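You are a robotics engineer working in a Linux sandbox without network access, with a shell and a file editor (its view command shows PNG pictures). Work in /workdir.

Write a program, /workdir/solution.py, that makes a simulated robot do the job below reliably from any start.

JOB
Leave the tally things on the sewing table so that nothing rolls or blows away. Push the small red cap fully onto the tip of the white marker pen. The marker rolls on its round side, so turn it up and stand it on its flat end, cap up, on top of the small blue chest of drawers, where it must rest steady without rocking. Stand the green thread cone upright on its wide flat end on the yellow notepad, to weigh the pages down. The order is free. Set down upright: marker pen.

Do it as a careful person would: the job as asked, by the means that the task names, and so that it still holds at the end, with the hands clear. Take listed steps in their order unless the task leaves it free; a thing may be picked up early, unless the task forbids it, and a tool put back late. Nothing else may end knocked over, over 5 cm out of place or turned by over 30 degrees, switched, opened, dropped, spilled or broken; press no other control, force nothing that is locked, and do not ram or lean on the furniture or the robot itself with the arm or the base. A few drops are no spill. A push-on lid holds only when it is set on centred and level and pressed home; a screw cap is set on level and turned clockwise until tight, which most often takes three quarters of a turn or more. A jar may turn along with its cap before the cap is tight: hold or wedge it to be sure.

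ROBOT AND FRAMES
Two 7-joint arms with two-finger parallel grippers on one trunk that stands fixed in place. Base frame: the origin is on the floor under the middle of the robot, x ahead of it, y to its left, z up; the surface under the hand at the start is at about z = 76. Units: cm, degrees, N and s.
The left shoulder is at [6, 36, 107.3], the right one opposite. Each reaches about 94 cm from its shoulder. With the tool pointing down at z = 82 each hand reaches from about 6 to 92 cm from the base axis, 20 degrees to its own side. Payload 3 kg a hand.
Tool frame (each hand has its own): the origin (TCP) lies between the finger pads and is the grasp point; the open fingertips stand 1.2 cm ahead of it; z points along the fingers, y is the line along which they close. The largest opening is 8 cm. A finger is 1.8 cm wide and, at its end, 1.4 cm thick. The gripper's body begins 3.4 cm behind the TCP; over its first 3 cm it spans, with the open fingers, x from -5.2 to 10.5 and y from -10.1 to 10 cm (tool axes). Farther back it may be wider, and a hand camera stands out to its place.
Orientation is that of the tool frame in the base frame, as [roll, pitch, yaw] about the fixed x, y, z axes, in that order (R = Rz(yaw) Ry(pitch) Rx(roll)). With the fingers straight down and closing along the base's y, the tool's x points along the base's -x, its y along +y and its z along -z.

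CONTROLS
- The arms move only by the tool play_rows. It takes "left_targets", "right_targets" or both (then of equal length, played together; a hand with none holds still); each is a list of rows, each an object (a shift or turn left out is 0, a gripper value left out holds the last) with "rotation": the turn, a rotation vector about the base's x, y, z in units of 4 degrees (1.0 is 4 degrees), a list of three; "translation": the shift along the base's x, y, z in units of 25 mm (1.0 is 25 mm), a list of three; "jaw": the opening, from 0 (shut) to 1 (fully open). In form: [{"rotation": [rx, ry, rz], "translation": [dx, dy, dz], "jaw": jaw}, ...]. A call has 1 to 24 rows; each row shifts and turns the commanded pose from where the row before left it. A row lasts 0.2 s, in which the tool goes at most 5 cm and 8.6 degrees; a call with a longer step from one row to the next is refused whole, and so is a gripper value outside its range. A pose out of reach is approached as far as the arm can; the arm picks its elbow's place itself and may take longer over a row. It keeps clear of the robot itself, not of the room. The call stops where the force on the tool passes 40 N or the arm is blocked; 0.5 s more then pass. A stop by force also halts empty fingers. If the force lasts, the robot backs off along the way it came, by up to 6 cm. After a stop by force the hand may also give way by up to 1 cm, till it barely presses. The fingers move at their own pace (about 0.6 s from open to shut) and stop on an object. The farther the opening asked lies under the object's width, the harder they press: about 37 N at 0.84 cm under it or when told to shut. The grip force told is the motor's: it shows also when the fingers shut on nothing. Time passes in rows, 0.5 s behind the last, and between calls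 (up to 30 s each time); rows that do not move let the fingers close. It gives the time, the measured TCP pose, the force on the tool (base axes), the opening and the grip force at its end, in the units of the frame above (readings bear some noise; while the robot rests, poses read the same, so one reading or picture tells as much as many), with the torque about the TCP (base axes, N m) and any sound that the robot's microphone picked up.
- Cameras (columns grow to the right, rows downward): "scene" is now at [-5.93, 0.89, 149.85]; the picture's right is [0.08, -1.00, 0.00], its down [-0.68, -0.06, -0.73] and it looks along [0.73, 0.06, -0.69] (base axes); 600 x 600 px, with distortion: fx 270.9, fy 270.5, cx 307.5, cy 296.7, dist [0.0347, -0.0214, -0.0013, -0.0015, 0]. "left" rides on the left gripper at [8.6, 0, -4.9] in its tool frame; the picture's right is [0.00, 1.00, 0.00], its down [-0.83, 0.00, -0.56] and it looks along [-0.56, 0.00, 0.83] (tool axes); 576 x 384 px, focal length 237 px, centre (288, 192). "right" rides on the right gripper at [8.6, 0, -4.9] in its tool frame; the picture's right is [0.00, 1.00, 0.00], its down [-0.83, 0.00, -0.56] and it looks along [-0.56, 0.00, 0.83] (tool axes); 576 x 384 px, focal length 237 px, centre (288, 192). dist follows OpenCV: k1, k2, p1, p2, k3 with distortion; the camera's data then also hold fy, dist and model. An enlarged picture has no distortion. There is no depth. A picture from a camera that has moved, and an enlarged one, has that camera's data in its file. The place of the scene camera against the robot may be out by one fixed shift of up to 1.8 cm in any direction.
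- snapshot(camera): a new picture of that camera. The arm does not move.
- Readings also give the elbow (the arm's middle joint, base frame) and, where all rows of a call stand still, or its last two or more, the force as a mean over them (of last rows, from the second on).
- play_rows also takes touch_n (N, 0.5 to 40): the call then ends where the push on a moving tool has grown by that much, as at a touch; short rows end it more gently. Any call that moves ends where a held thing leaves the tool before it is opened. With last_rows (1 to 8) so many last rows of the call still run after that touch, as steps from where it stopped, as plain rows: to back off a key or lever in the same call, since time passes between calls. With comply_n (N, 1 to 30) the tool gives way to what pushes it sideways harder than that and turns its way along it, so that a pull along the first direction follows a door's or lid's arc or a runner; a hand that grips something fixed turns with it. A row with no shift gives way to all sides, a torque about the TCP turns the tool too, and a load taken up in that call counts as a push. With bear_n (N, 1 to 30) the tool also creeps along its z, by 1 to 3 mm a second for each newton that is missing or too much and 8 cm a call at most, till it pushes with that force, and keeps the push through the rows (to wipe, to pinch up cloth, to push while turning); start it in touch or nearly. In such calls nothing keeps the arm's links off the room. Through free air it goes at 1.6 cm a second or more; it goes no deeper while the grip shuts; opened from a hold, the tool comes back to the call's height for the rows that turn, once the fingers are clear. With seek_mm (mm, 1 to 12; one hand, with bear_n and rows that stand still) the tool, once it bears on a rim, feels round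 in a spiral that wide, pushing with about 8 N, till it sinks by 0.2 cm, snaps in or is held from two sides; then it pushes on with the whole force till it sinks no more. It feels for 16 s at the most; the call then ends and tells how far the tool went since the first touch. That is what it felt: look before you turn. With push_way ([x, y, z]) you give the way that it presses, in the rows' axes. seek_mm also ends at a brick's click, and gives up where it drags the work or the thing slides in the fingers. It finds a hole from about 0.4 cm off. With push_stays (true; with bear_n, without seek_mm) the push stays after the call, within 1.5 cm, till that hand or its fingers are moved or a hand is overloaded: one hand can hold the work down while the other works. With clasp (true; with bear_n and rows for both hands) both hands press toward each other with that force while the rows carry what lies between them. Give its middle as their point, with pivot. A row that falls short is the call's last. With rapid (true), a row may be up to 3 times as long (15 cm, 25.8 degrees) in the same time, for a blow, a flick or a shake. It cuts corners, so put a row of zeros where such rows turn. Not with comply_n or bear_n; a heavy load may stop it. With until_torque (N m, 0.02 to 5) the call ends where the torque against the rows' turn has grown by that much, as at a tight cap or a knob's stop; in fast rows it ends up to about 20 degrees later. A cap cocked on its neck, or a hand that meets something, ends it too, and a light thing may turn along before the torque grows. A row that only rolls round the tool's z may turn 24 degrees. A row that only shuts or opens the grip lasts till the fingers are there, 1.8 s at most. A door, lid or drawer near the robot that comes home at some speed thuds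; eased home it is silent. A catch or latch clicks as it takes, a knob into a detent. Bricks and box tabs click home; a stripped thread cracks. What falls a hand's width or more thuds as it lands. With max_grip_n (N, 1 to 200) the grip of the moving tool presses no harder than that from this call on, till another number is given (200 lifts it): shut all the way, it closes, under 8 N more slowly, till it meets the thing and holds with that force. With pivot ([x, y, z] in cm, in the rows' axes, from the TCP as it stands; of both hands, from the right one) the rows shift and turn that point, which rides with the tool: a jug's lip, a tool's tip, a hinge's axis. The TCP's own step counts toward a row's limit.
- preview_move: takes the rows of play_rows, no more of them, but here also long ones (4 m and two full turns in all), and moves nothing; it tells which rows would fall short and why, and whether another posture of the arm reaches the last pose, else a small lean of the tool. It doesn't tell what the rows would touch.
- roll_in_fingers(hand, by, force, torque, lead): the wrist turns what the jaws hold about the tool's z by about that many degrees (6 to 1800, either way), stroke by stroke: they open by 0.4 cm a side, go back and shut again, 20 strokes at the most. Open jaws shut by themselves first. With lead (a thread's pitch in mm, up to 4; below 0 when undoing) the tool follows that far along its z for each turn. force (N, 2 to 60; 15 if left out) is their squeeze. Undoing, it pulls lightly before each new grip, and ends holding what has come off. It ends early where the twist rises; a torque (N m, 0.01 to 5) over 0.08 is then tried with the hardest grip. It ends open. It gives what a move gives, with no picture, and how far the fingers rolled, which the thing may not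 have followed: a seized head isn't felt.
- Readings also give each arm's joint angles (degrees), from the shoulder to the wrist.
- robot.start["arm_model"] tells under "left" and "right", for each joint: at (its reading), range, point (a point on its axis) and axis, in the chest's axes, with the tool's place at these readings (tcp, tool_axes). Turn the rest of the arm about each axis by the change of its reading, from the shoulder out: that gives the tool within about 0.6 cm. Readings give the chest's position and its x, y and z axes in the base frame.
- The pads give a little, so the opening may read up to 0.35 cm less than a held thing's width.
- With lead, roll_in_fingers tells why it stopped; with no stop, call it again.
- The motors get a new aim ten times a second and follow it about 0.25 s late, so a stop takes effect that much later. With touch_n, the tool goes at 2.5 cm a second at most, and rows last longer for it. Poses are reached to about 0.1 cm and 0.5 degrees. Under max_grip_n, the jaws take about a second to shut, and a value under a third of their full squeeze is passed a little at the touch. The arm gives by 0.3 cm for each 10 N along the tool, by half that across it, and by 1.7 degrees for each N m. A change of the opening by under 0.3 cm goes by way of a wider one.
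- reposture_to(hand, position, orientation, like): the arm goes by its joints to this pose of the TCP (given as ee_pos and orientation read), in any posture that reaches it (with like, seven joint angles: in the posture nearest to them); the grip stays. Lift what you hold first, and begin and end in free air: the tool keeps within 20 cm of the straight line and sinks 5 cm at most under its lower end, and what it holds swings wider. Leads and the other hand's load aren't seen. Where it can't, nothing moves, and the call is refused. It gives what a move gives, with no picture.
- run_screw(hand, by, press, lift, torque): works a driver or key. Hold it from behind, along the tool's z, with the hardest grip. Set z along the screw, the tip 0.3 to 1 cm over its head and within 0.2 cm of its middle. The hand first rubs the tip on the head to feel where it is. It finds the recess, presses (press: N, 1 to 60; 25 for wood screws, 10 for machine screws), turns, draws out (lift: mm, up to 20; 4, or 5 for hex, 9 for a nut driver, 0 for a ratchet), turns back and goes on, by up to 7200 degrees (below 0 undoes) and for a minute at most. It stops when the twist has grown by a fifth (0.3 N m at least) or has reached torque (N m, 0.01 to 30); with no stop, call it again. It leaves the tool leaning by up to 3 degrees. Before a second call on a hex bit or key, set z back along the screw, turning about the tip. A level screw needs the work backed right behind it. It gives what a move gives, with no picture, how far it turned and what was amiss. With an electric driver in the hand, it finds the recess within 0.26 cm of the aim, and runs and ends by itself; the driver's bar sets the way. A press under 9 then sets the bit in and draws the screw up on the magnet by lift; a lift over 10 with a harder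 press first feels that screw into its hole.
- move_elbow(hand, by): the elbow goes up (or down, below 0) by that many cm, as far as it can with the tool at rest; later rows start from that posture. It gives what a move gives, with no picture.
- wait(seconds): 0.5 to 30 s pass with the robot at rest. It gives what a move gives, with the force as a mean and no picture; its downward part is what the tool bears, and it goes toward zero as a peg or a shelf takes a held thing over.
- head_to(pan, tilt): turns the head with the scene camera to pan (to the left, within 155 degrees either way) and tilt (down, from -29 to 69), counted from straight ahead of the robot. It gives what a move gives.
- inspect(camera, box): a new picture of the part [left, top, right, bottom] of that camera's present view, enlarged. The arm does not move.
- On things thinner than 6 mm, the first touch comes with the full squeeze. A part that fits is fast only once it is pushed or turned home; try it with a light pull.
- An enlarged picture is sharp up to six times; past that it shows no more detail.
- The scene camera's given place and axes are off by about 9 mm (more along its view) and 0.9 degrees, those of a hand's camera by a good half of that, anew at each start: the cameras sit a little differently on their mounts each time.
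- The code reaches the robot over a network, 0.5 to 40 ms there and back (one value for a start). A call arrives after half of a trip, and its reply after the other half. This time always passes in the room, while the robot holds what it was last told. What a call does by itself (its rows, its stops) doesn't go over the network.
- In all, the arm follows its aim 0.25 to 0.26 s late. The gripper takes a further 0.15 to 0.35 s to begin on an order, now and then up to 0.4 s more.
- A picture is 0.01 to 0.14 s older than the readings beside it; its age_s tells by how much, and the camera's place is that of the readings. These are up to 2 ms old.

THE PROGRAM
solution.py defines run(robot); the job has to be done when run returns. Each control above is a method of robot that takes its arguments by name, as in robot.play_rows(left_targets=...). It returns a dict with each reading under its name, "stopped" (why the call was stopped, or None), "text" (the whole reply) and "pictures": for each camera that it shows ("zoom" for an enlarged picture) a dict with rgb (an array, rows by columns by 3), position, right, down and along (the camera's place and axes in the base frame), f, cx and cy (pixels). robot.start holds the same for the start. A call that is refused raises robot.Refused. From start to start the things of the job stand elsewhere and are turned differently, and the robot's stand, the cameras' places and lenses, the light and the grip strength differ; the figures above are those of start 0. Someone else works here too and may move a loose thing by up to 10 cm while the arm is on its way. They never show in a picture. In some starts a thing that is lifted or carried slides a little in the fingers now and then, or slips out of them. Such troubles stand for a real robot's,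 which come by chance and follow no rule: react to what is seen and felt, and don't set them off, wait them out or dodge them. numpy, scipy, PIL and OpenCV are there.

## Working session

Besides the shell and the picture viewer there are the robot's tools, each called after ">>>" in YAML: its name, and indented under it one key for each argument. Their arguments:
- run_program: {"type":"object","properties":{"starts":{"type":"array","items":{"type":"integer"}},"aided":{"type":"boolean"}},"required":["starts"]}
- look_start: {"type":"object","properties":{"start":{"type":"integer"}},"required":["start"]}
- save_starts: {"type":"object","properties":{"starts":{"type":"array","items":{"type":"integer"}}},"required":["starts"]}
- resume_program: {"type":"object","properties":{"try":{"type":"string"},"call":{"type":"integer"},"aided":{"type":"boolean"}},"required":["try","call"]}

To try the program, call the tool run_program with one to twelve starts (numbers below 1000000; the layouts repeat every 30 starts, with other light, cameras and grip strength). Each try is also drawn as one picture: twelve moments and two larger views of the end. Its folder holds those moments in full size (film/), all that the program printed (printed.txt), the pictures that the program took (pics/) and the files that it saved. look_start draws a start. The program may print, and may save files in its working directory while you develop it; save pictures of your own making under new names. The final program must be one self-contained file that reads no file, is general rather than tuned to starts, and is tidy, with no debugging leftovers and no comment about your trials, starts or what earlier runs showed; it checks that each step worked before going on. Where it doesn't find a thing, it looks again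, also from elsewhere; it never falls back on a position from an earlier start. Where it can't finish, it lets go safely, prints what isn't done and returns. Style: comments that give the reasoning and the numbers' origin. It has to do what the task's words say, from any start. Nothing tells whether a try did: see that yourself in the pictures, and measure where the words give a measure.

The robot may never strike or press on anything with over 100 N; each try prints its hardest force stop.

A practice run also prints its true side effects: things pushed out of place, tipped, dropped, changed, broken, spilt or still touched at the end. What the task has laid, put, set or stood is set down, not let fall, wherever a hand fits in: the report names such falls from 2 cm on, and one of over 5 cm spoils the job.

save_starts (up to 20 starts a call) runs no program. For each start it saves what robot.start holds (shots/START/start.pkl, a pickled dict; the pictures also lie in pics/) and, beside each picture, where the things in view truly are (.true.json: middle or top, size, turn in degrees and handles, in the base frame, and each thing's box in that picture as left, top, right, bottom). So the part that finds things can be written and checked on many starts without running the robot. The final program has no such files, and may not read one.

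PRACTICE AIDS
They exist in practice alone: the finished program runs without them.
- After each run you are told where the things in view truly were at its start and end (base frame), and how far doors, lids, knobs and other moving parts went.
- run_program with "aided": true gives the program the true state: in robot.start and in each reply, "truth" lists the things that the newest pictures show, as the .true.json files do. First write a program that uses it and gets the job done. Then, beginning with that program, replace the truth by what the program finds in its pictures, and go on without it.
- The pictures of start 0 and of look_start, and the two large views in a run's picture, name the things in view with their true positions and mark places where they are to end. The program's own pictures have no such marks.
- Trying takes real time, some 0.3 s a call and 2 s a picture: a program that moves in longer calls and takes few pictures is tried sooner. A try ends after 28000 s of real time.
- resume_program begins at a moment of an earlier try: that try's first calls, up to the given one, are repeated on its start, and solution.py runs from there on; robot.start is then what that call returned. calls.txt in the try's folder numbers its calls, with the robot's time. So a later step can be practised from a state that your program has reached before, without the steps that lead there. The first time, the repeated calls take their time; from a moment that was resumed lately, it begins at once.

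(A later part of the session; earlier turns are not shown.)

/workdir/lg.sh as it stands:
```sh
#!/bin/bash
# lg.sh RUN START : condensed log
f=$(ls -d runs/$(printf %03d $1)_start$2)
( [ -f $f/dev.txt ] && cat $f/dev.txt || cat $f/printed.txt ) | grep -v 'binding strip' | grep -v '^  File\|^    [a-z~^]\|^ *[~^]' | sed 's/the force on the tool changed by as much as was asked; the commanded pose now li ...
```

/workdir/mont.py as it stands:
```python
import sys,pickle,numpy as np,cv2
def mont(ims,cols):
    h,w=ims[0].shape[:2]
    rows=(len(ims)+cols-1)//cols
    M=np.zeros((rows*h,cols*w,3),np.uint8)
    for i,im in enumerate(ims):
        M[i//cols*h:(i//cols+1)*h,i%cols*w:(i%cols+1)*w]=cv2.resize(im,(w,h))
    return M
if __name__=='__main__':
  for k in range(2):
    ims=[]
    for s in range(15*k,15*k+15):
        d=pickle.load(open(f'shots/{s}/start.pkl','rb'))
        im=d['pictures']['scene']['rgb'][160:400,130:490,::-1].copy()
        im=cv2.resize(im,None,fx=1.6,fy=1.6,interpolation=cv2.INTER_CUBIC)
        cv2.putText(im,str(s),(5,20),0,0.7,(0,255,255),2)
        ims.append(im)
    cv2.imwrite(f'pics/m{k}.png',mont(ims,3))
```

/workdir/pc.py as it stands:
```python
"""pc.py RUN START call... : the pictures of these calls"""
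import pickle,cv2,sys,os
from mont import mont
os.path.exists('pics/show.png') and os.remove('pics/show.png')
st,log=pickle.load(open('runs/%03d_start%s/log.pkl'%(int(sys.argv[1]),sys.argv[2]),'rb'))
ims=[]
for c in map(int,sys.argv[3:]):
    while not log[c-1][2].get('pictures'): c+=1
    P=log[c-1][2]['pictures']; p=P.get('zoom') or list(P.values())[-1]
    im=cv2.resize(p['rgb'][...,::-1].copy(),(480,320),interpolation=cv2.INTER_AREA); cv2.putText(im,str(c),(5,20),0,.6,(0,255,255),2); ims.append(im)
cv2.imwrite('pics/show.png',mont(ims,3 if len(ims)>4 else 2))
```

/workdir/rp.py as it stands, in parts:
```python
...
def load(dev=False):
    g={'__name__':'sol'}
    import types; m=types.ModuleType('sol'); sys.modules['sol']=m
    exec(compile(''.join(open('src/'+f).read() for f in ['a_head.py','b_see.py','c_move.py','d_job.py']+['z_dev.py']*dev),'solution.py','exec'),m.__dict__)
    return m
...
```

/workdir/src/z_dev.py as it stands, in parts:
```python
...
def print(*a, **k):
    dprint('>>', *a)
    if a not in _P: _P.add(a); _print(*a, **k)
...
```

>>> run_program:
  starts: [66,67,68,69,70,72,75,77,78,79,80,81]
  aided: true

```text
start 66: the program ran to its end; ended at 205 s after 123 calls; force stops 0; side effects: none; picture: runs/032_start66/film.png
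truly, at the start (base frame, cm): marker pen middle [66.9, 25.9, 76.9], turned 124.0 degrees; small parts chest middle [82.9, 10.3, 82.1], turned 5.0 degrees; green thread cone middle [62.8, -33.6, 82.0], turned -168.0 degrees; tally pad middle [86.7, -31.6, 76.4], turned 180.0 degrees; marker cap middle [63.0, 14.8, 78.3], turned 180.0 degrees; red thread cone middle [78.5, -9.0, 89.0], turned 180.0 degrees; handwheel middle [93.3, 14.5, 96.2], turned to 0.0 degrees (shut 0.0, open 360.0)
truly, at the end (base frame, cm): marker pen middle [82.5, 10.8, 94.3], turned -96.0 degrees; small parts chest middle [82.9, 10.3, 82.1], turned 5.0 degrees; green thread cone middle [86.5, -30.4, 82.8], turned 147.0 degrees; tally pad middle [86.7, -31.6, 76.4], turned 180.0 degrees; marker cap middle [82.6, 10.7, 99.3], turned -129.0 degrees; red thread cone middle [78.5, -9.0, 89.0], turned 180.0 degrees; handwheel middle [93.3, 14.5, 96.2], turned to 0.0 degrees (shut 0.0, open 360.0)
truly, parts that move: handwheel turns from 0 (shut) to 360 (open) degrees: 0 at the start, 0 to 0 on the way, 0 at the end; reverse lever turns from 0 (shut) to 25 (open) degrees: -0 at the start, -0 to -0 on the way, -0 at the end; stitch length dial turns from -105 (shut) to 105 (open) degrees: -15 at the start, -15 to -15 on the way, -15 at the end; bobbin winder latch turns from -35 (shut) to 10 (open) degrees: -35 at the start, -35 to -35 on the way, -35 at the end; power switch turns from -40 (shut) to 40 (open) degrees: 40 at the start, 40 to 40 on the way, 40 at the end; speed dial turns from -90 (shut) to 90 (open) degrees: 0 at the start, 0 to 0 on the way, 0 at the end
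Done.

start 67: the program ran to its end; ended at 214 s after 129 calls; force stops 0; side effects: none; picture: runs/032_start67/film.png
truly, at the start (base frame, cm): marker pen middle [61.9, 25.9, 76.9], turned 124.0 degrees; small parts chest middle [80.4, 26.8, 82.1], turned -19.0 degrees; green thread cone middle [55.3, -21.8, 82.0], turned -85.0 degrees; tally pad middle [77.4, -36.1, 76.4], turned 98.0 degrees; red thread cone middle [73.5, -9.0, 89.0], turned 180.0 degrees; handwheel middle [88.3, 14.5, 96.2], turned to 0.0 degrees (shut 0.0, open 360.0); speed dial middle [93.9, 18.5, 103.7], turned to 0.0 degrees (shut -90.0, open 90.0); bobbin winder latch middle [93.3, 11.9, 102.0], turned to -35.0 degrees (shut -35.0, open 10.0); marker cap middle [58.0, 14.8, 78.3], turned 180.0 degrees; bobbin winder spindle middle [96.5, 12.4, 101.4], turned to 0.0 degrees (shut 0.0, open 360.0); stitch length dial middle [96.5, 20.6, 92.8], turned to -15.0 degrees (shut -105.0, open 105.0); reverse lever middle [96.3, 21.0, 86.8], turned to -0.0 degrees (shut 0.0, open 25.0)
truly, at the end (base frame, cm): marker pen middle [80.7, 26.9, 94.3], turned 134.0 degrees; small parts chest middle [80.4, 26.8, 82.1], turned -19.0 degrees; green thread cone middle [78.5, -36.0, 82.8], turned -128.0 degrees; tally pad middle [77.4, -36.1, 76.4], turned 98.0 degrees; marker cap middle [80.5, 26.8, 99.3], turned 123.0 degrees; red thread cone middle [73.5, -9.0, 89.0], turned 180.0 degrees; speed dial middle [93.9, 18.5, 103.7], turned to 0.0 degrees (shut -90.0, open 90.0); handwheel middle [88.3, 14.5, 96.2], turned to 0.0 degrees (shut 0.0, open 360.0); stitch button middle [100.2, 18.0, 102.5], slid to -0.0 (shut 0.0, open 0.3); stitch length dial middle [96.5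, 20.6, 92.8], turned to -15.0 degrees (shut -105.0, open 105.0); reverse lever middle [96.3, 21.0, 86.8], turned to -0.0 degrees (shut 0.0, open 25.0)
truly, parts that move: handwheel turns from 0 (shut) to 360 (open) degrees: 0 at the start, 0 to 0 on the way, 0 at the end; speed dial turns from -90 (shut) to 90 (open) degrees: 0 at the start, 0 to 0 on the way, 0 at the end; bobbin winder latch turns from -35 (shut) to 10 (open) degrees: -35 at the start, -35 to -35 on the way, -35 at the end; bobbin winder spindle turns from 0 (shut) to 360 (open) degrees: 0 at the start, 0 to 0 on the way, 0 at the end; stitch length dial turns from -105 (shut) to 105 (open) degrees: -15 at the start, -15 to -15 on the way, -15 at the end; reverse lever turns from 0 (shut) to 25 (open) degrees: -0 at the start, -0 to -0 on the way, -0 at the end; lower parts drawer slides from 0 (shut) to 110 (open) mm: 0 at the start, 0 to 0 on the way, 0 at the end; power switch turns from -40 (shut) to 40 (open) degrees: 40 at the start, 40 to 40 on the way, 40 at the end
Done.
#4 MOVED green thread cone [55.3, -21.8, 82.0] -85.0 -> [61.7, -19.2, 82.0] -83.0 tilt 0 t=17.6

start 68: the program ran to its end; ended at 208 s after 124 calls; force stops 0; side effects: none; picture: runs/032_start68/film.png
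truly, at the start (base frame, cm): marker pen middle [61.9, 30.9, 76.9], turned 124.0 degrees; small parts chest middle [75.6, 13.1, 82.1], turned -67.0 degrees; green thread cone middle [58.7, -22.5, 82.0], turned 165.0 degrees; tally pad middle [78.3, -21.9, 76.4], turned 174.0 degrees; red thread cone middle [73.5, -4.0, 89.0], turned 180.0 degrees; marker cap middle [58.0, 19.8, 78.3], turned 180.0 degrees; upper parts drawer middle [75.9, 12.4, 83.7], slid to 0.0 (shut 0.0, open 11.0); handwheel middle [88.3, 19.5, 96.2], turned to 0.0 degrees (shut 0.0, open 360.0); lower parts drawer middle [75.9, 12.4, 77.9], slid to 0.0 (shut 0.0, open 11.0); bobbin winder latch middle [93.3, 16.9, 102.0], turned to -35.0 degrees (shut -35.0, open 10.0); stitch length dial middle [96.5, 25.6, 92.8], turned to -15.0 degrees (shut -105.0, open 105.0); reverse lever middle [96.3, 26.0, 86.8], turned to -0.0 degrees (shut 0.0, open 25.0)
truly, at the end (base frame, cm): marker pen middle [75.5, 13.3, 94.3], turned -87.0 degrees; small parts chest middle [75.6, 13.1, 82.1], turned -67.0 degrees; green thread cone middle [78.6, -20.6, 82.8], turned 120.0 degrees; tally pad middle [78.3, -21.9, 76.4], turned 174.0 degrees; marker cap middle [75.6, 13.2, 99.3], turned -144.0 degrees; red thread cone middle [73.5, -4.0, 89.0], turned 180.0 degrees; handwheel middle [88.3, 19.5, 96.2], turned to 0.0 degrees (shut 0.0, open 360.0); upper parts drawer middle [75.9, 12.4, 83.7], slid to 0.0 (shut 0.0, open 11.0); bobbin winder latch middle [93.3, 16.9, 102.0], turned to -35.0 degrees (shut -35.0, open 10.0); lower parts drawer middle [75.9, 12.4, 77.9], slid to 0.0 (shut 0.0, open 11.0); stitch length dial middle [96.5, 25.6, 92.8], turned to -15.0 degrees (shut -105.0, open 105.0)
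truly, parts that move: upper parts drawer slides from 0 (shut) to 110 (open) mm: 0 at the start, 0 to 0 on the way, 0 at the end; handwheel turns from 0 (shut) to 360 (open) degrees: 0 at the start, 0 to 0 on the way, 0 at the end; lower parts drawer slides from 0 (shut) to 110 (open) mm: 0 at the start, 0 to 0 on the way, 0 at the end; bobbin winder latch turns from -35 (shut) to 10 (open) degrees: -35 at the start, -35 to -35 on the way, -35 at the end; stitch length dial turns from -105 (shut) to 105 (open) degrees: -15 at the start, -15 to -15 on the way, -15 at the end; reverse lever turns from 0 (shut) to 25 (open) degrees: -0 at the start, -0 to -0 on the way, -0 at the end; power switch turns from -40 (shut) to 40 (open) degrees: 40 at the start, 40 to 40 on the way, 40 at the end; speed dial turns from -90 (shut) to 90 (open) degrees: 0 at the start, 0 to 0 on the way, 0 at the end
Done.

start 69: the program ran to its end; ended at 206 s after 123 calls; force stops 0; side effects: none; picture: runs/032_start69/film.png
truly, at the start (base frame, cm): marker pen middle [66.9, 30.9, 76.9], turned 124.0 degrees; small parts chest middle [85.0, 15.0, 82.1], turned -16.0 degrees; green thread cone middle [63.2, -25.9, 82.0], turned 117.0 degrees; tally pad middle [84.0, -24.2, 76.4], turned 16.0 degrees; red thread cone middle [78.5, -4.0, 89.0], turned 180.0 degrees; marker cap middle [63.0, 19.8, 78.3], turned 180.0 degrees; handwheel middle [93.3, 19.5, 96.2], turned to 0.0 degrees (shut 0.0, open 360.0); bobbin winder latch middle [98.3, 16.8, 102.0], turned to -35.0 degrees (shut -35.0, open 10.0)
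truly, at the end (base frame, cm): marker pen middle [85.1, 14.8, 94.3], turned -79.0 degrees; small parts chest middle [85.0, 15.0, 82.1], turned -16.0 degrees; green thread cone middle [84.4, -25.4, 82.8], turned 71.0 degrees; tally pad middle [84.0, -24.2, 76.4], turned 16.0 degrees; marker cap middle [85.3, 14.6, 99.3], turned -126.0 degrees; red thread cone middle [78.5, -4.0, 89.0], turned 180.0 degrees; handwheel middle [93.3, 19.5, 96.2], turned to 0.0 degrees (shut 0.0, open 360.0); speed dial middle [98.9, 23.5, 103.7], turned to 0.0 degrees (shut -90.0, open 90.0); bobbin winder latch middle [98.3, 16.8, 102.0], turned to -35.0 degrees (shut -35.0, open 10.0)
truly, parts that move: handwheel turns from 0 (shut) to 360 (open) degrees: 0 at the start, 0 to 0 on the way, 0 at the end; bobbin winder latch turns from -35 (shut) to 10 (open) degrees: -35 at the start, -35 to -35 on the way, -35 at the end; reverse lever turns from 0 (shut) to 25 (open) degrees: -0 at the start, -0 to -0 on the way, -0 at the end; stitch length dial turns from -105 (shut) to 105 (open) degrees: -15 at the start, -15 to -15 on the way, -15 at the end; power switch turns from -40 (shut) to 40 (open) degrees: 40 at the start, 40 to 40 on the way, 40 at the end; speed dial turns from -90 (shut) to 90 (open) degrees: 0 at the start, 0 to 0 on the way, 0 at the end
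Done.

start 70: the program ran to its end; ended at 227 s after 130 calls; force stops 0; side effects: none; picture: runs/032_start70/film.png
truly, at the start (base frame, cm): marker pen middle [66.8, 30.9, 76.9], turned 124.0 degrees; small parts chest middle [83.9, 12.3, 82.1], turned 8.0 degrees; green thread cone middle [60.7, -22.1, 82.0], turned 121.0 degrees; tally pad middle [91.4, -25.0, 76.4], turned -81.0 degrees; marker cap middle [63.0, 19.8, 78.3], turned -180.0 degrees; red thread cone middle [78.5, -4.0, 89.0], turned -180.0 degrees; handwheel middle [93.3, 19.5, 96.2], turned to 0.0 degrees (shut 0.0, open 360.0)
truly, at the end (base frame, cm): marker pen middle [84.1, 12.1, 94.3], turned -70.0 degrees; small parts chest middle [83.9, 12.3, 82.1], turned 8.0 degrees; green thread cone middle [90.1, -25.3, 82.8], turned 46.0 degrees; tally pad middle [91.4, -25.0, 76.4], turned -81.0 degrees; marker cap middle [84.2, 12.0, 99.3], turned -126.0 degrees; red thread cone middle [78.5, -4.0, 89.0], turned -180.0 degrees; handwheel middle [93.3, 19.5, 96.2], turned to 0.0 degrees (shut 0.0, open 360.0)
truly, parts that move: handwheel turns from 0 (shut) to 360 (open) degrees: 0 at the start, 0 to 0 on the way, 0 at the end; upper parts drawer slides from 0 (shut) to 110 (open) mm: 0 at the start, 0 to 0 on the way, 0 at the end; lower parts drawer slides from 0 (shut) to 110 (open) mm: 0 at the start, 0 to 0 on the way, 0 at the end; reverse lever turns from 0 (shut) to 25 (open) degrees: -0 at the start, -0 to -0 on the way, -0 at the end; stitch length dial turns from -105 (shut) to 105 (open) degrees: -15 at the start, -15 to -15 on the way, -15 at the end; bobbin winder latch turns from -35 (shut) to 10 (open) degrees: -35 at the start, -35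 to -35 on the way, -35 at the end; needle lamp switch turns from -40 (shut) to 40 (open) degrees: -40 at the start, -40 to -40 on the way, -40 at the end; speed dial turns from -90 (shut) to 90 (open) degrees: 0 at the start, 0 to 0 on the way, 0 at the end
Done.

start 72: the program ran to its end; ended at 208 s after 128 calls; force stops 0; side effects: none; picture: runs/032_start72/film.png
truly, at the start (base frame, cm): marker pen middle [61.8, 35.9, 76.9], turned 124.0 degrees; small parts chest middle [80.6, 34.7, 82.1], turned 1.0 degrees; green thread cone middle [57.7, -20.4, 82.0], turned 144.0 degrees; tally pad middle [76.0, -22.6, 76.4], turned -3.0 degrees; red thread cone middle [73.5, 1.0, 89.0], turned -180.0 degrees; marker cap middle [58.0, 24.8, 78.3], turned -180.0 degrees; handwheel middle [88.3, 24.5, 96.2], turned to 0.0 degrees (shut 0.0, open 360.0)
truly, at the end (base frame, cm): marker pen middle [81.0, 34.7, 94.3], turned 81.0 degrees; small parts chest middle [80.6, 34.7, 82.1], turned 1.0 degrees; green thread cone middle [76.2, -24.0, 82.8], turned 101.0 degrees; tally pad middle [76.0, -22.6, 76.4], turned -4.0 degrees; red thread cone middle [73.5, 1.0, 89.0], turned -180.0 degrees; marker cap middle [80.9, 34.8, 99.3], turned 69.0 degrees; handwheel middle [88.3, 24.5, 96.2], turned to 0.0 degrees (shut 0.0, open 360.0)
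truly, parts that move: handwheel turns from 0 (shut) to 360 (open) degrees: 0 at the start, 0 to 0 on the way, 0 at the end; reverse lever turns from 0 (shut) to 25 (open) degrees: -0 at the start, -0 to -0 on the way, -0 at the end; stitch length dial turns from -105 (shut) to 105 (open) degrees: -15 at the start, -15 to -15 on the way, -15 at the end; bobbin winder latch turns from -35 (shut) to 10 (open) degrees: -35 at the start, -35 to -35 on the way, -35 at the end; power switch turns from -40 (shut) to 40 (open) degrees: 40 at the start, 40 to 40 on the way, 40 at the end; upper parts drawer slides from 0 (shut) to 110 (open) mm: 0 at the start, 0 to 0 on the way, 0 at the end; lower parts drawer slides from 0 (shut) to 110 (open) mm: 0 at the start, 0 to 0 on the way, 0 at the end
Done.
#3 MOVED green thread cone [57.7, -20.4, 82.0] 144.0 -> [58.7, -14.9, 82.0] 146.0 tilt 0 t=14.1
#5 MOVED green thread cone [58.7, -14.7, 82.0] 146.0 -> [59.0, -13.2, 82.0] 146.0 tilt 0 t=None

start 75: the program ran to its end; ended at 204 s after 121 calls; force stops 0; side effects: none; picture: runs/032_start75/film.png
truly, at the start (base frame, cm): marker pen middle [66.9, 35.9, 76.9], turned 124.0 degrees; small parts chest middle [86.1, 26.6, 82.1], turned -106.0 degrees; green thread cone middle [62.0, -15.0, 82.0], turned 180.0 degrees; tally pad middle [81.4, -15.7, 76.4], turned 162.0 degrees; marker cap middle [63.0, 24.8, 78.3], turned 180.0 degrees; red thread cone middle [78.5, 1.0, 89.0], turned 180.0 degrees; upper parts drawer middle [85.9, 25.9, 83.7], slid to 0.0 (shut 0.0, open 11.0); spare presser foot middle [82.5, 25.5, 78.1], turned -106.0 degrees; handwheel middle [93.3, 24.5, 96.2], turned to 0.0 degrees (shut 0.0, open 360.0)
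truly, at the end (base frame, cm): marker pen middle [86.4, 27.0, 94.3], turned -71.0 degrees; small parts chest middle [86.1, 26.6, 82.1], turned -106.0 degrees; green thread cone middle [81.9, -14.4, 82.8], turned 135.0 degrees; tally pad middle [81.4, -15.7, 76.4], turned 162.0 degrees; red thread cone middle [78.5, 1.0, 89.0], turned 180.0 degrees; marker cap middle [86.6, 26.9, 99.3], turned -113.0 degrees; upper parts drawer middle [85.9, 25.9, 83.7], slid to 0.0 (shut 0.0, open 11.0)
truly, parts that move: upper parts drawer slides from 0 (shut) to 110 (open) mm: 0 at the start, 0 to 0 on the way, 0 at the end; handwheel turns from 0 (shut) to 360 (open) degrees: 0 at the start, 0 to 0 on the way, 0 at the end; lower parts drawer slides from 0 (shut) to 110 (open) mm: 0 at the start, 0 to 0 on the way, 0 at the end; reverse lever turns from 0 (shut) to 25 (open) degrees: -0 at the start, -0 to -0 on the way, -0 at the end; stitch length dial turns from -105 (shut) to 105 (open) degrees: -15 at the start, -15 to -15 on the way, -15 at the end; power switch turns from -40 (shut) to 40 (open) degrees: 40 at the start, 40 to 40 on the way, 40 at the end; bobbin winder latch turns from -35 (shut) to 10 (open) degrees: -35 at the start, -35 to -35 on the way, -35 at the end; speed dial turns from -90 (shut) to 90 (open) degrees: 0 at the start, 0 to 0 on the way, 0 at the end
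Done.

start 77: the program ran to its end; ended at 213 s after 128 calls; force stops 0; side effects: none; picture: runs/032_start77/film.png
truly, at the start (base frame, cm): marker pen middle [61.9, 30.9, 76.9], turned 124.0 degrees; small parts chest middle [76.6, 11.4, 82.1], turned -14.0 degrees; green thread cone middle [70.6, -32.1, 82.0], turned 46.0 degrees; tally pad middle [92.9, -29.4, 76.4], turned -93.0 degrees; marker cap middle [58.0, 19.8, 78.3], turned 180.0 degrees; red thread cone middle [73.5, -4.0, 89.0], turned 180.0 degrees; handwheel middle [88.3, 19.5, 96.2], turned to 0.0 degrees (shut 0.0, open 360.0); bobbin winder latch middle [93.3, 16.9, 102.0], turned to -35.0 degrees (shut -35.0, open 10.0)
truly, at the end (base frame, cm): marker pen middle [76.5, 11.2, 94.3], turned -93.0 degrees; small parts chest middle [76.6, 11.4, 82.1], turned -14.0 degrees; green thread cone middle [91.7, -29.4, 82.8], turned -17.0 degrees; tally pad middle [92.9, -29.4, 76.4], turned -93.0 degrees; marker cap middle [76.6, 11.1, 99.3], turned -137.0 degrees; red thread cone middle [73.5, -4.0, 89.0], turned 180.0 degrees; handwheel middle [88.3, 19.5, 96.2], turned to 0.0 degrees (shut 0.0, open 360.0); bobbin winder latch middle [93.3, 16.9, 102.0], turned to -35.0 degrees (shut -35.0, open 10.0)
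truly, parts that move: handwheel turns from 0 (shut) to 360 (open) degrees: 0 at the start, 0 to 0 on the way, 0 at the end; bobbin winder latch turns from -35 (shut) to 10 (open) degrees: -35 at the start, -35 to -35 on the way, -35 at the end; lower parts drawer slides from 0 (shut) to 110 (open) mm: 0 at the start, 0 to 0 on the way, 0 at the end; upper parts drawer slides from 0 (shut) to 110 (open) mm: 0 at the start, 0 to 0 on the way, 0 at the end; reverse lever turns from 0 (shut) to 25 (open) degrees: -0 at the start, -0 to -0 on the way, -0 at the end; stitch length dial turns from -105 (shut) to 105 (open) degrees: -15 at the start, -15 to -15 on the way, -15 at the end; power switch turns from -40 (shut) to 40 (open) degrees: 40 at the start, 40 to 40 on the way, 40 at the end; needle lamp switch turns from -40 (shut) to 40 (open) degrees: -40 at the start, -40 to -40 on the way, -40 at the end
Done.
#3 MOVED green thread cone [70.6, -32.1, 82.0] 46.0 -> [67.8, -23.4, 82.0] 44.0 tilt 0 t=15.9

start 78: the program ran to its end; ended at 226 s after 137 calls; force stops 0; side effects: none; picture: runs/032_start78/film.png
truly, at the start (base frame, cm): marker pen middle [61.9, 30.9, 76.9], turned 124.0 degrees; small parts chest middle [81.8, 18.2, 82.1], turned -87.0 degrees; green thread cone middle [59.0, -28.0, 82.0], turned 91.0 degrees; tally pad middle [79.0, -21.3, 76.4], turned 1.0 degrees; red thread cone middle [73.5, -4.0, 89.0], turned 180.0 degrees; marker cap middle [58.0, 19.8, 78.3], turned 180.0 degrees; handwheel middle [88.3, 19.5, 96.2], turned to 0.0 degrees (shut 0.0, open 360.0); upper parts drawer middle [81.8, 17.4, 83.7], slid to 0.0 (shut 0.0, open 11.0); lower parts drawer middle [81.8, 17.4, 77.9], slid to 0.0 (shut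 0.0, open 11.0); bobbin winder latch middle [93.3, 16.9, 102.0], turned to -35.0 degrees (shut -35.0, open 10.0); stitch length dial middle [96.5, 25.6, 92.8], turned to -15.0 degrees (shut -105.0, open 105.0)
truly, at the end (base frame, cm): marker pen middle [82.0, 18.8, 94.3], turned 131.0 degrees; small parts chest middle [81.8, 18.2, 82.1], turned -87.0 degrees; green thread cone middle [78.6, -22.1, 82.8], turned 46.0 degrees; tally pad middle [79.0, -21.3, 76.4], turned 1.0 degrees; red thread cone middle [73.5, -4.0, 89.0], turned 180.0 degrees; marker cap middle [81.8, 18.8, 99.3], turned 90.0 degrees; handwheel middle [88.3, 19.5, 96.2], turned to 0.0 degrees (shut 0.0, open 360.0); upper parts drawer middle [81.8, 17.4, 83.7], slid to 0.0 (shut 0.0, open 11.0); bobbin winder latch middle [93.3, 16.9, 102.0], turned to -35.0 degrees (shut -35.0, open 10.0); lower parts drawer middle [81.8, 17.4, 77.9], slid to 0.0 (shut 0.0, open 11.0); stitch length dial middle [96.5, 25.6, 92.8], turned to -15.0 degrees (shut -105.0, open 105.0)
truly, parts that move: handwheel turns from 0 (shut) to 360 (open) degrees: 0 at the start, 0 to 0 on the way, 0 at the end; upper parts drawer slides from 0 (shut) to 110 (open) mm: 0 at the start, 0 to 0 on the way, 0 at the end; lower parts drawer slides from 0 (shut) to 110 (open) mm: 0 at the start, 0 to 0 on the way, 0 at the end; bobbin winder latch turns from -35 (shut) to 10 (open) degrees: -35 at the start, -35 to -35 on the way, -35 at the end; stitch length dial turns from -105 (shut) to 105 (open) degrees: -15 at the start, -15 to -15 on the way, -15 at the end; reverse lever turns from 0 (shut) to 25 (open) degrees: -0 at the start, -0 to -0 on the way, -0 at the end
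Done.

start 79: the program ran to its end; ended at 225 s after 130 calls; force stops 0; side effects: none; picture: runs/032_start79/film.png
truly, at the start (base frame, cm): marker pen middle [61.9, 25.9, 76.9], turned 124.0 degrees; small parts chest middle [71.9, 7.6, 82.1], turned -106.0 degrees; green thread cone middle [56.6, -20.9, 82.0], turned -180.0 degrees; tally pad middle [78.5, -31.8, 76.4], turned -160.0 degrees; red thread cone middle [73.5, -9.0, 89.0], turned 180.0 degrees; marker cap middle [58.0, 14.8, 78.3], turned 180.0 degrees; upper parts drawer middle [71.7, 6.9, 83.7], slid to 0.0 (shut 0.0, open 11.0); lower parts drawer middle [71.7, 6.9, 77.9], slid to 0.0 (shut 0.0, open 11.0); handwheel middle [88.3, 14.5, 96.2], turned to 0.0 degrees (shut 0.0, open 360.0); speed dial middle [93.9, 18.5, 103.7], turned to 0.0 degrees (shut -90.0, open 90.0); bobbin winder latch middle [93.3, 11.9, 102.0], turned to -35.0 degrees (shut -35.0, open 10.0)
truly, at the end (base frame, cm): marker pen middle [72.4, 7.6, 94.3], turned -133.0 degrees; small parts chest middle [71.9, 7.6, 82.1], turned -106.0 degrees; green thread cone middle [78.4, -30.5, 82.8], turned 138.0 degrees; tally pad middle [78.5, -31.8, 76.4], turned -160.0 degrees; marker cap middle [72.4, 7.4, 99.3], turned 169.0 degrees; upper parts drawer middle [71.7, 6.9, 83.7], slid to 0.0 (shut 0.0, open 11.0); lower parts drawer middle [71.7, 6.9, 77.9], slid to 0.0 (shut 0.0, open 11.0); handwheel middle [88.3, 14.5, 96.2], turned to 0.0 degrees (shut 0.0, open 360.0); red thread cone middle [73.5, -9.0, 89.0], turned 180.0 degrees; speed dial middle [93.9, 18.5, 103.7], turned to 0.0 degrees (shut -90.0, open 90.0); bobbin winder latch middle [93.3, 11.9, 102.0], turned to -35.0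 degrees (shut -35.0, open 10.0)
truly, parts that move: upper parts drawer slides from 0 (shut) to 110 (open) mm: 0 at the start, 0 to 0 on the way, 0 at the end; lower parts drawer slides from 0 (shut) to 110 (open) mm: 0 at the start, 0 to 0 on the way, 0 at the end; handwheel turns from 0 (shut) to 360 (open) degrees: 0 at the start, 0 to 0 on the way, 0 at the end; speed dial turns from -90 (shut) to 90 (open) degrees: 0 at the start, 0 to 0 on the way, 0 at the end; bobbin winder latch turns from -35 (shut) to 10 (open) degrees: -35 at the start, -35 to -35 on the way, -35 at the end; reverse lever turns from 0 (shut) to 25 (open) degrees: -0 at the start, -0 to -0 on the way, -0 at the end; stitch length dial turns from -105 (shut) to 105 (open) degrees: -15 at the start, -15 to -15 on the way, -15 at the end
Done.
#3 MOVED green thread cone [56.6, -20.9, 82.0] -180.0 -> [55.8, -28.3, 82.0] -177.0 tilt 0 t=16.4

start 80: the program ran to its end; ended at 649 s after 401 calls; force stops 0; side effects: none; picture: runs/032_start80/film.png
truly, at the start (base frame, cm): marker pen middle [61.9, 35.9, 76.9], turned 124.0 degrees; small parts chest middle [79.1, 14.9, 82.1], turned 84.0 degrees; green thread cone middle [56.1, -12.8, 82.0], turned -30.0 degrees; tally pad middle [92.0, -22.2, 76.4], turned -85.0 degrees; marker cap middle [58.0, 24.8, 78.3], turned 180.0 degrees; red thread cone middle [73.5, 1.0, 89.0], turned 180.0 degrees; handwheel middle [88.3, 24.5, 96.2], turned to 0.0 degrees (shut 0.0, open 360.0); upper parts drawer middle [79.2, 15.6, 83.7], slid to 0.0 (shut 0.0, open 11.0); bobbin winder latch middle [93.3, 21.9, 102.0], turned to -35.0 degrees (shut -35.0, open 10.0); stitch length dial middle [96.5, 30.6, 92.8], turned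 to -15.0 degrees (shut -105.0, open 105.0); lower parts drawer middle [79.2, 15.6, 77.9], slid to 0.0 (shut 0.0, open 11.0); reverse lever middle [96.3, 31.0, 86.8], turned to -0.0 degrees (shut 0.0, open 25.0)
truly, at the end (base frame, cm): marker pen middle [62.9, 34.5, 82.1], turned -169.0 degrees; small parts chest middle [79.1, 14.9, 82.1], turned 84.0 degrees; green thread cone middle [91.3, -22.1, 82.8], turned -106.0 degrees; tally pad middle [92.0, -22.2, 76.4], turned -85.0 degrees; red thread cone middle [73.5, 1.0, 89.0], turned 180.0 degrees; handwheel middle [88.3, 24.5, 96.2], turned to 0.0 degrees (shut 0.0, open 360.0); bobbin winder latch middle [93.3, 21.9, 102.0], turned to -35.0 degrees (shut -35.0, open 10.0); upper parts drawer middle [79.2, 15.6, 83.7], slid to 0.0 (shut 0.0, open 11.0); stitch length dial middle [96.5, 30.6, 92.8], turned to -15.0 degrees (shut -105.0, open 105.0); marker cap middle [63.9, 9.6, 76.8], turned -13.0 degrees; lower parts drawer middle [79.2, 15.6, 77.9], slid to 0.0 (shut 0.0, open 11.0); reverse lever middle [96.3, 31.0, 86.8], turned to -0.0 degrees (shut 0.0, open 25.0)
truly, parts that move: handwheel turns from 0 (shut) to 360 (open) degrees: 0 at the start, 0 to 0 on the way, 0 at the end; upper parts drawer slides from 0 (shut) to 110 (open) mm: 0 at the start, 0 to 0 on the way, 0 at the end; bobbin winder latch turns from -35 (shut) to 10 (open) degrees: -35 at the start, -35 to -35 on the way, -35 at the end; stitch length dial turns from -105 (shut) to 105 (open) degrees: -15 at the start, -15 to -15 on the way, -15 at the end; lower parts drawer slides from 0 (shut) to 110 (open) mm: 0 at the start, 0 to 0 on the way, 0 at the end; reverse lever turns from 0 (shut) to 25 (open) degrees: -0 at the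 start, -0 to -0 on the way, -0 at the end
Setback: the green cone is no longer in the fingers.
Setback: the marker pen is out of sight, and a search needs empty hands.
Setback: no hand can take the cap where it has to go.
Setback: the marker pen is no longer in the fingers.
Setback: the marker pen has been moved.
Not done: the marker does not stand capped on the chest.
#26 SLIP green cone by [-3.63  0.49  2.13] z [67.8, -15.8, 82.0] tilt 0 open 4.11 F 0.0 t=42.5
#101 SLIP marker pen by [-1.96 -0.04  0.73] z [69.0, 34.0, 82.1] tilt 0 open 1.67 F 31.3 t=146.8
#102 SLIP marker pen by [ 0.43 -0.02 -0.08] z [69.0, 34.0, 82.1] tilt 0 open 1.6 F 31.9 t=148.3
#120 SLIP cap by [ 0.47 -0.09  2.64] z [60.6, 24.1, 78.4] tilt 2 open 1.63 F 31.8 t=193.4

start 81: the program ran to its end; ended at 205 s after 124 calls; force stops 0; side effects: none; picture: runs/032_start81/film.png
truly, at the start (base frame, cm): marker pen middle [61.9, 30.9, 76.9], turned 124.0 degrees; small parts chest middle [79.3, 12.4, 82.1], turned 120.0 degrees; green thread cone middle [59.4, -34.6, 82.0], turned -171.0 degrees; tally pad middle [81.4, -25.8, 76.4], turned -86.0 degrees; marker cap middle [58.0, 19.8, 78.3], turned 180.0 degrees; red thread cone middle [73.5, -4.0, 89.0], turned 180.0 degrees; upper parts drawer middle [78.9, 13.0, 83.7], slid to 0.0 (shut 0.0, open 11.0); handwheel middle [88.3, 19.5, 96.2], turned to 0.0 degrees (shut 0.0, open 360.0); lower parts drawer middle [78.9, 13.0, 77.9], slid to 0.0 (shut 0.0, open 11.0)
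truly, at the end (base frame, cm): marker pen middle [79.7, 13.1, 94.3], turned -77.0 degrees; small parts chest middle [79.3, 12.4, 82.1], turned 120.0 degrees; green thread cone middle [80.4, -25.8, 82.8], turned 159.0 degrees; tally pad middle [81.4, -25.8, 76.4], turned -86.0 degrees; marker cap middle [79.9, 13.0, 99.3], turned -110.0 degrees; red thread cone middle [73.5, -4.0, 89.0], turned 180.0 degrees; upper parts drawer middle [78.9, 13.0, 83.7], slid to 0.0 (shut 0.0, open 11.0); handwheel middle [88.3, 19.5, 96.2], turned to 0.0 degrees (shut 0.0, open 360.0); lower parts drawer middle [78.9, 13.0, 77.9], slid to 0.0 (shut 0.0, open 11.0)
truly, parts that move: upper parts drawer slides from 0 (shut) to 110 (open) mm: 0 at the start, 0 to 0 on the way, 0 at the end; handwheel turns from 0 (shut) to 360 (open) degrees: 0 at the start, 0 to 0 on the way, 0 at the end; lower parts drawer slides from 0 (shut) to 110 (open) mm: 0 at the start, 0 to 0 on the way, 0 at the end; reverse lever turns from 0 (shut) to 25 (open) degrees: -0 at the start, -0 to -0 on the way, -0 at the end; stitch length dial turns from -105 (shut) to 105 (open) degrees: -15 at the start, -15 to -15 on the way, -15 at the end; power switch turns from -40 (shut) to 40 (open) degrees: 40 at the start, 40 to 40 on the way, 40 at the end; bobbin winder latch turns from -35 (shut) to 10 (open) degrees: -35 at the start, -35 to -35 on the way, -35 at the end; bobbin winder spindle turns from 0 (shut) to 360 (open) degrees: 0 at the start, 0 to 0 on the way, 0 at the end
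Done.
```

```bash
cd /workdir && ./lg.sh 32 80 230 | sed -n '/#120 SLIP/,$p' | sed 's/chest \[[^]]*\] | //; s/notep \[[^]]*\] | //; s/green \[[^]]*\]//' | grep -v 'recover 0.0\|plan .* right' | cut -c1-170 | head -120
```

```text
 #120 SLIP cap by [ 0.47 -0.09 2.64] z [60.6, 24.1, 78.4] tilt 2 open 1.63 F 31.8 t=193.4
#126 travel 1.2s left #0 [ 68.77 34.26 92.68 -45. 0.12 15.12] q [-19 32 27 98 -25 68 -26] t=200.2
#128 travel 0.0s left #0 [ 68.91 34.12 92.68 -45. 0.12 15.12] q [-18 32 27 97 -25 69 -26] t=202.1
#129 look 0.6s left  | marke [-0. 0.11]
#130 check_hold 1.0s cap along 5.01 off [ 0.58 -0.05 0.13] ang 12.5 0.6 clipy -0.28 open 1.63 [-0.05 0.07 -0.01] tilt 2.8/2 at [68.4, 34.4, 90.1]
#130 focus 0.0s marker pen False n/a
>> Setback: the marker pen is out of sight, and a search needs empty hands.
 #131 check_hold 1.4s cap along 5.04 off [ 0.55 -0.04 0.12] ang 12.7 1.0 clipy -0.37 open 1.63 [-0.04 0.02 -0.04] tilt 2.7/2 at [68.4, 34.4, 90.1]
 #138 SLIP cap by [-14.47 13.01 19.32] z [63.4, 11.3, 77.2] tilt 97 open 0.02 F 25.4 t=214.2
 #138 STOP None ['heard: thud']
 #139 SLIP cap by [-0.72 1.72 0.29] z [63.9, 9.5, 76.8] tilt 90 open 0.02 F 25.2 t=214.9
 #139 STOP stopped in row 2 (left hand): the held thing left the tool; the commanded pose is now the measured one []
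 #147 look 5.4s left  | cap [-0.08 0.11 0.02]L | marke [-0. 0.07]
 #147 give_up_load 5.4s 
#147 recover 7.9s 
 #147 plan 0.0s left cap [] inf
 #148 travel 0.1s left #0 [ 57.91 13.83 103. -50.5 0.] q [-16 7 40 118 -5 57 -24] t=228.3
 #150 look 2.0s left  | marke [-0. 0.07] | cap [-0.23 -0.06 0.27]L
 #150 peer 2.2s 
 #150 plan 0.0s left cap [] inf
>> Setback: no hand can take the cap where it has to go.
 #150 plan 0.0s left cap [] inf
 #151 travel 0.0s left #0 [ 57.91 13.62 103. -50.5 0.] q [-16 7 40 118 -6 57 -23] t=232.0
 #153 look 2.8s left  | marke [-0. 0.07] | cap [-0.19 -0.06 0.27]L
 #153 peer 2.9s 
 #153 plan 0.1s left cap [] inf
 #153 plan 0.4s left cap [] inf
 #154 travel 0.0s left #0 [ 57.92 13.63 103. -50.5 0.] q [-16 7 40 118 -6 57 -23] t=237.1
 #156 look 2.6s left  | marke [-0. 0.07] | cap [-0.21 -0.04 0.27]L
 #156 peer 2.7s 
 #156 plan 0.5s left cap [] inf
 #156 plan 2.2s left marker pen [(75, 45), (90, 45), (105, 45), (60, 45), (120, 45), (90, 60)] 16
 #157 travel 0.3s left #0 [70.18 38.85 91. 75. 0. 45. ] q [-30 42 22 88 26 76 52] t=247.7
 #158 look 0.7s left  | marke [-0. 0.07] | cap [-0.21 -0.04 0.27]L
 #159 focus 0.5s marker pen True [ 0.06 -0.12] tilt 0.0/0 at [68.9, 34.0, 82.1]
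 #159 plan 1.9s left marker pen [(75, 45), (90, 45), (105, 45), (120, 45), (60, 45), (90, 60)] 14
 #160 travel 0.0s left #0 [70.24 38.66 87.95 75. 0. 45. ] q [-30 44 21 88 26 74 51] t=252.3
 #161 focus 0.5s marker pen True [ 0.07 -0.06] tilt 0.0/0 at [68.9, 34.0, 82.1]
 #163 focus 0.5s marker pen True [ 0.03 -0.09] tilt 0.0/0 at [68.9, 34.0, 82.1]
 #165 take 6.9s 
 #167 check_hold 1.2s marker pen along 8.73 off [-0.04 -0.01 -0.04] ang 45.1 0.2 clipy -0.95 open 1.63 [-0. -0.06 0.07] tilt 0.2/0 at [68.8, 34.0, 82.9]
 #169 check_hold 0.2s marker pen along 8.72 off [-0.04 -0.01 -0.04] ang 45.2 0.4 clipy -0.97 open 1.63 [ 0.02 -0.05 0.06] tilt 0.4/1 at [68.7, 33.9, 84.5]
 #172 travel 0.1s left #0 [61.04 36.16 87.22 75. 0.4 45.21] q [-34 31 24 112 31 65 45] t=267.7
 #173 check_hold 0.2s marker pen along 8.66 off [-0.03 -0.01 -0.04] ang 45.4 0.4 clipy -0.97 open 1.63 [ 0.05 -0.02 0.07] tilt 0.1/1 at [60.9, 36.2, 84.6]
 #174 look 0.8s left  | cap [-0.21 -0.04 0.27]L
 #176 STOP stopped in row 15 (left hand): TOUCH []
 #180 look 0.6s left  | cap [-0.21 -0.04 0.27]L | marke [0.27 0.02]
 #181 focus 0.5s marker pen True [ 0.19 -0.02] tilt 0.0/0 at [60.8, 36.2, 82.1]
 #181 set_down 2.9s 
#181 make_way 18.6s 
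 #181 plan 0.0s left cap [] inf
 #183 travel 0.3s left #0 [ 57.91 13.65 103. -50.5 0.] q [-20 8 44 118 -6 57 -23] t=285.8
 #185 look 2.2s left  | marke [ 0.19 -0.02] | cap [-0.27 -0.03 0.27]L
 #185 peer 2.5s 
 #185 plan 0.0s left cap [] inf
>> Setback: no hand can take the cap where it has to go.
 #185 plan 0.0s left cap [] inf
 #186 travel 0.0s left #0 [ 57.88 13.65 103. -50.5 0.] q [-20 7 44 118 -6 57 -23] t=289.7
 #188 look 2.0s left  | marke [ 0.19 -0.02] | cap [-0.2 -0.04 0.27]L
 #188 peer 2.1s 
 #188 plan 0.0s left cap [] inf
 #188 plan 0.5s left cap [] inf
 #189 travel 0.0s left #0 [ 57.89 13.66 103. -50.5 0.] q [-20 7 44 118 -6 57 -23] t=294.2
 #191 look 2.3s left  | marke [ 0.19 -0.02] | cap [-0.27 -0.02 0.27]L
 #191 peer 2.4s 
 #191 plan 0.3s left cap [] inf
 #191 plan 1.2s left marker pen [(45, 45), (60, 45), (75, 45), (30, 45), (90, 45), (75, 60)] 17
 #192 travel 0.1s left #0 [64.49 39.68 91. 45. 0. 45. ] q [-29 43 22 84 11 93 35] t=302.2
 #193 look 0.8s left  | marke [ 0.19 -0.02] | cap [-0.27 -0.02 0.27]L
 #194 focus 0.4s marker pen True [ 0.06 -0.14] tilt 0.0/0 at [60.8, 36.2, 82.1]
 #194 plan 1.6s left marker pen [(45, 45), (60, 45), (75, 45), (90, 45), (30, 45), (75, 60)] 15
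 #195 travel 0.0s left #0 [64.36 39.56 87.95 45. 0. 45. ] q [-28 46 22 84 10 90 34] t=306.5
 #196 focus 0.6s marker pen True [ 0.04 -0.07] tilt 0.0/0 at [60.8, 36.2, 82.1]
 #198 focus 0.6s marker pen True [-0. -0.07] tilt 0.0/0 at [60.8, 36.2, 82.1]
 #200 take 5.5s 
 #202 check_hold 0.2s marker pen along 7.01 off [ 0.15 -0.01 0.15] ang 45.4 0.1 clipy -0.79 open 1.66 [-0.07 -0.07 0.08] tilt 0.3/0 at [60.7, 36.2, 84.5]
 #203 SLIP marker pen by [-1.63 0.04 1.97] z [61.5, 33.1, 82.1] tilt 0 open 1.71 F 0.1 t=317.6
 #204 check_hold 1.2s marker pen along 8.24 off [0.24 0.11 0.38] ang 57.8 0.1 clipy -0.78 open 1.71 [0.11 0.38 1.34] tilt 12.4/1 at [61.5, 33.1, 82.1]
 #206 check_hold 1.0s marker pen along 9.57 off [ 0.31 -0.01 0.32] ang 46.1 0.1 clipy -0.80 open 1.6 [ 0. -0.1 0.06] tilt 0.6/1 at [61.6, 33.1, 83.3]
 #208 check_hold 0.9s marker pen along 9.50 off [ 0.32 -0.01 0.33] ang 46.4 0.3 clipy -0.79 open 1.6 [-0.02 -0.09 0.12] tilt 0.9/1 at [61.5, 33.1, 84.5]
 #210 SLIP marker pen by [-10.92 -0.58 -0.74] z [63.9, 37.2, 77.2] tilt 87 open 0.02 F 23.7 t=325.6
>> Setback: the marker pen is no longer in the fingers.
 #211 SLIP marker pen by [-0.13 0.32 0.31] z [63.6, 37.1, 76.9] tilt 90 open 0.02 F 23.7 t=326.3
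 #211 STOP stopped in row 1 (left hand): the held thing left the tool; the commanded pose is now the measured one []
 #214 look 0.7s left  | cap [-0.27 -0.02 0.27]L
 #214 give_up_load 0.8s 
#214 recover 0.8s 
 #215 travel 0.1s left #0 [ 61.72 28.95 103. 24.5 0. 15. ] q [-23 14 30 106 1 74 31] t=334.3
 #217 look 1.1s left  | cap [-0.27 -0.02 0.27]L | marke [ 0.03 -0.04]L
#217 peer 1.3s 
 #217 plan 5.8s left marker pen [(-110, -18), (-110, -25), (-98, -18), (-110, -18), (-122, -18), (-110, -12)] 32
 #218 travel 0.2s left #0 [ 64.26 38.82 91. -109.93 0. -18. ] q [ -49 30 46 113 -6 53 -112] t=346.1
 #219 look 0.9s left  | cap [-0.27 -0.02 0.27]L | marke [ 0.03 -0.04]L
 #220 focus 0.6s marker pen True [-0.07 0.09] tilt 90.0/90 at [63.6, 37.1, 76.9]
 #220 plan 4.6s left marker pen [(-110, -18), (-110, -25), (-122, -18), (-98, -18), (-110, -18), (-110, -12)] 29
 #221 MOVED marker pen [63.6, 37.1, 76.9] 161.0 -> [60.4, 34.5, 76.9] 127.0 tilt 90 t=353.8
 #221 travel 0.0s left #0 [ 64.16 38.95 84.28 -109.66 0. -18. ] q [ -46 37 41 114 -10 46 -111] t=353.8
 #222 focus 0.3s marker pen False n/a
 #223 MOVED marker pen [60.1, 34.1, 76.9] 123.0 -> [59.3, 33.2, 76.9] 122.0 tilt 90 t=355.3
>> Setback: the marker pen has been moved.
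 #225 travel 0.1s left #0 [ 60.89 32.17 103. -50.5 0. 15. ] q [-25 11 34 111 -17 72 -34] t=359.2
 #228 look 1.5s left  | cap [-0.27 -0.02 0.27]L | marke [0.04 0.02]L
#228 peer 1.7s 
 #228 plan 6.8s left marker pen [(-148, -18), (-148, -25), (-136, -18), (-160, -18), (-148, -18), (-148, -12)] 33
 #229 travel 0.3s left #0 [ 60.93 34.2 91. -148.33 0. -18. ] q [ -40 27 42 114 -9 61 -142] t=371.6
 #230 look 0.1s left  | cap [-0.27 -0.02 0.27]L | marke [0.04 0.02]L
 #231 focus 0.6s marker pen True [0.02 0.05] tilt 90.0/90 at [59.3, 33.2, 76.9]
 #231 plan 4.5s left marker pen [(-148, -18), (-148, -25), (-136, -18), (-160, -18), (-148, -18), (-148, -12)] 31
 #232 travel 0.0s left #0 [ 60.91 34.23 84.28 -148.41 0. -18. ] q [ -37 34 38 114 -14 54 -140] t=378.5
 #233 focus 0.4s marker pen True [ 0.01 -0.05] tilt 90.0/90 at [59.3, 33.2, 76.9]
 #235 focus 0.5s marker pen True [0.09 0.06] tilt 90.0/90 at [59.3, 33.2, 76.9]
#237 take 13.3s 
#239 check_hold 0.2s marker pen along 5.94 off [ 0.25 -0.01 0.76] ang 71.7 0.2 clipy -0.13 open 1.64 [ 0.03 0.02 -0.03] tilt 89.6/90 at [59.4, 33.2, 79.4]
 #245 travel 0.2s left #0 [ 62.49 33.63 84.44 -135. 0.18 71.74] q [ 13 28 3 130 -111 64 -21] t=395.2
 #246 check_hold 0.2s marker pen along 6.06 off [ 0.28 -0.01 0.82] ang 71.4 0.3 clipy -0.13 open 1.63 [ 0.04 -0.02 0.03] tilt 0.5/1 at [63.2, 34.3, 84.5]
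 #247 look 0.1s left  | cap [-0.27 -0.02 0.27]L
 #249 STOP stopped in row 16 (left hand): TOUCH []
 #253 look 0.6s left  | cap [-0.27 -0.02 0.27]L | marke [-0.25 0.1]
 #254 focus 0.5s marker pen True [0.02 0.1] tilt 0.0/0 at [63.3, 34.1, 82.1]
#254 set_down 2.4s 
```

```bash
cd /workdir && cat > /tmp/op.py <<'E'
import glob,pickle,numpy as np,re,collections
H=collections.Counter(); S=[]
for f in sorted(glob.glob('runs/03[0-2]_start*/log.pkl')+glob.glob('runs/02[6-9]_start*/log.pkl')):
    st,log=pickle.load(open(f,'rb')); slips={int(a):b for a,b in re.findall(r'#(\d+) SLIP (\w+)',open(f[:-7]+'dev.txt').read())}; R=dict(st); prev=None
    for i,(n,k,r) in enumerate(log,1):
        for h in('left','right'):
            rows=k.get(h+'_targets')
            if n=='play_rows' and rows and 'translation' in rows[0] and R[h+'_grip_force']>5 and 1<R[h+'_opening']<2.5:
                d=R[h+'_opening']-r[h+'_opening']
                if i in slips:
                    if r[h+'_opening']>1: S.append((f[5:-8],i,slips[i],round(d,2),r[h+'_grip_force']))
                elif 'touch_n' not in k: H[round(d,2)]+=1
        R.update(r)
print(sorted(H.items())); print(S)
E
python3 /tmp/op.py; python3 pc.py 32 80 118 129 130 131
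```

```text
[(-0.08, 1), (-0.07, 1), (-0.04, 1), (-0.03, 2), (-0.02, 4), (-0.01, 10), (0.0, 1638), (0.01, 36), (0.02, 6), (0.03, 8), (0.04, 9), (0.05, 3), (0.06, 2), (1.64, 2)]
[('030_start122', 88, 'marker', 0.01, 36.8), ('030_start122', 108, 'cap', 0.08, 36.8), ('030_start122', 205, 'cap', 0.0, 36.7), ('030_start122', 214, 'cap', 0.0, 36.6), ('030_start73', 104, 'cap', 0.04, 21.8), ('031_start59', 93, 'cap', 0.03, 28.2), ('032_start80', 101, 'marker', -0.03, 31.3), ('032_start80', 102, 'marker', 0.07, 31.9), ('032_start80', 120, 'cap', 0.06, 31.8), ('032_start80', 203, 'marker', -0.05, 0.1)]
```

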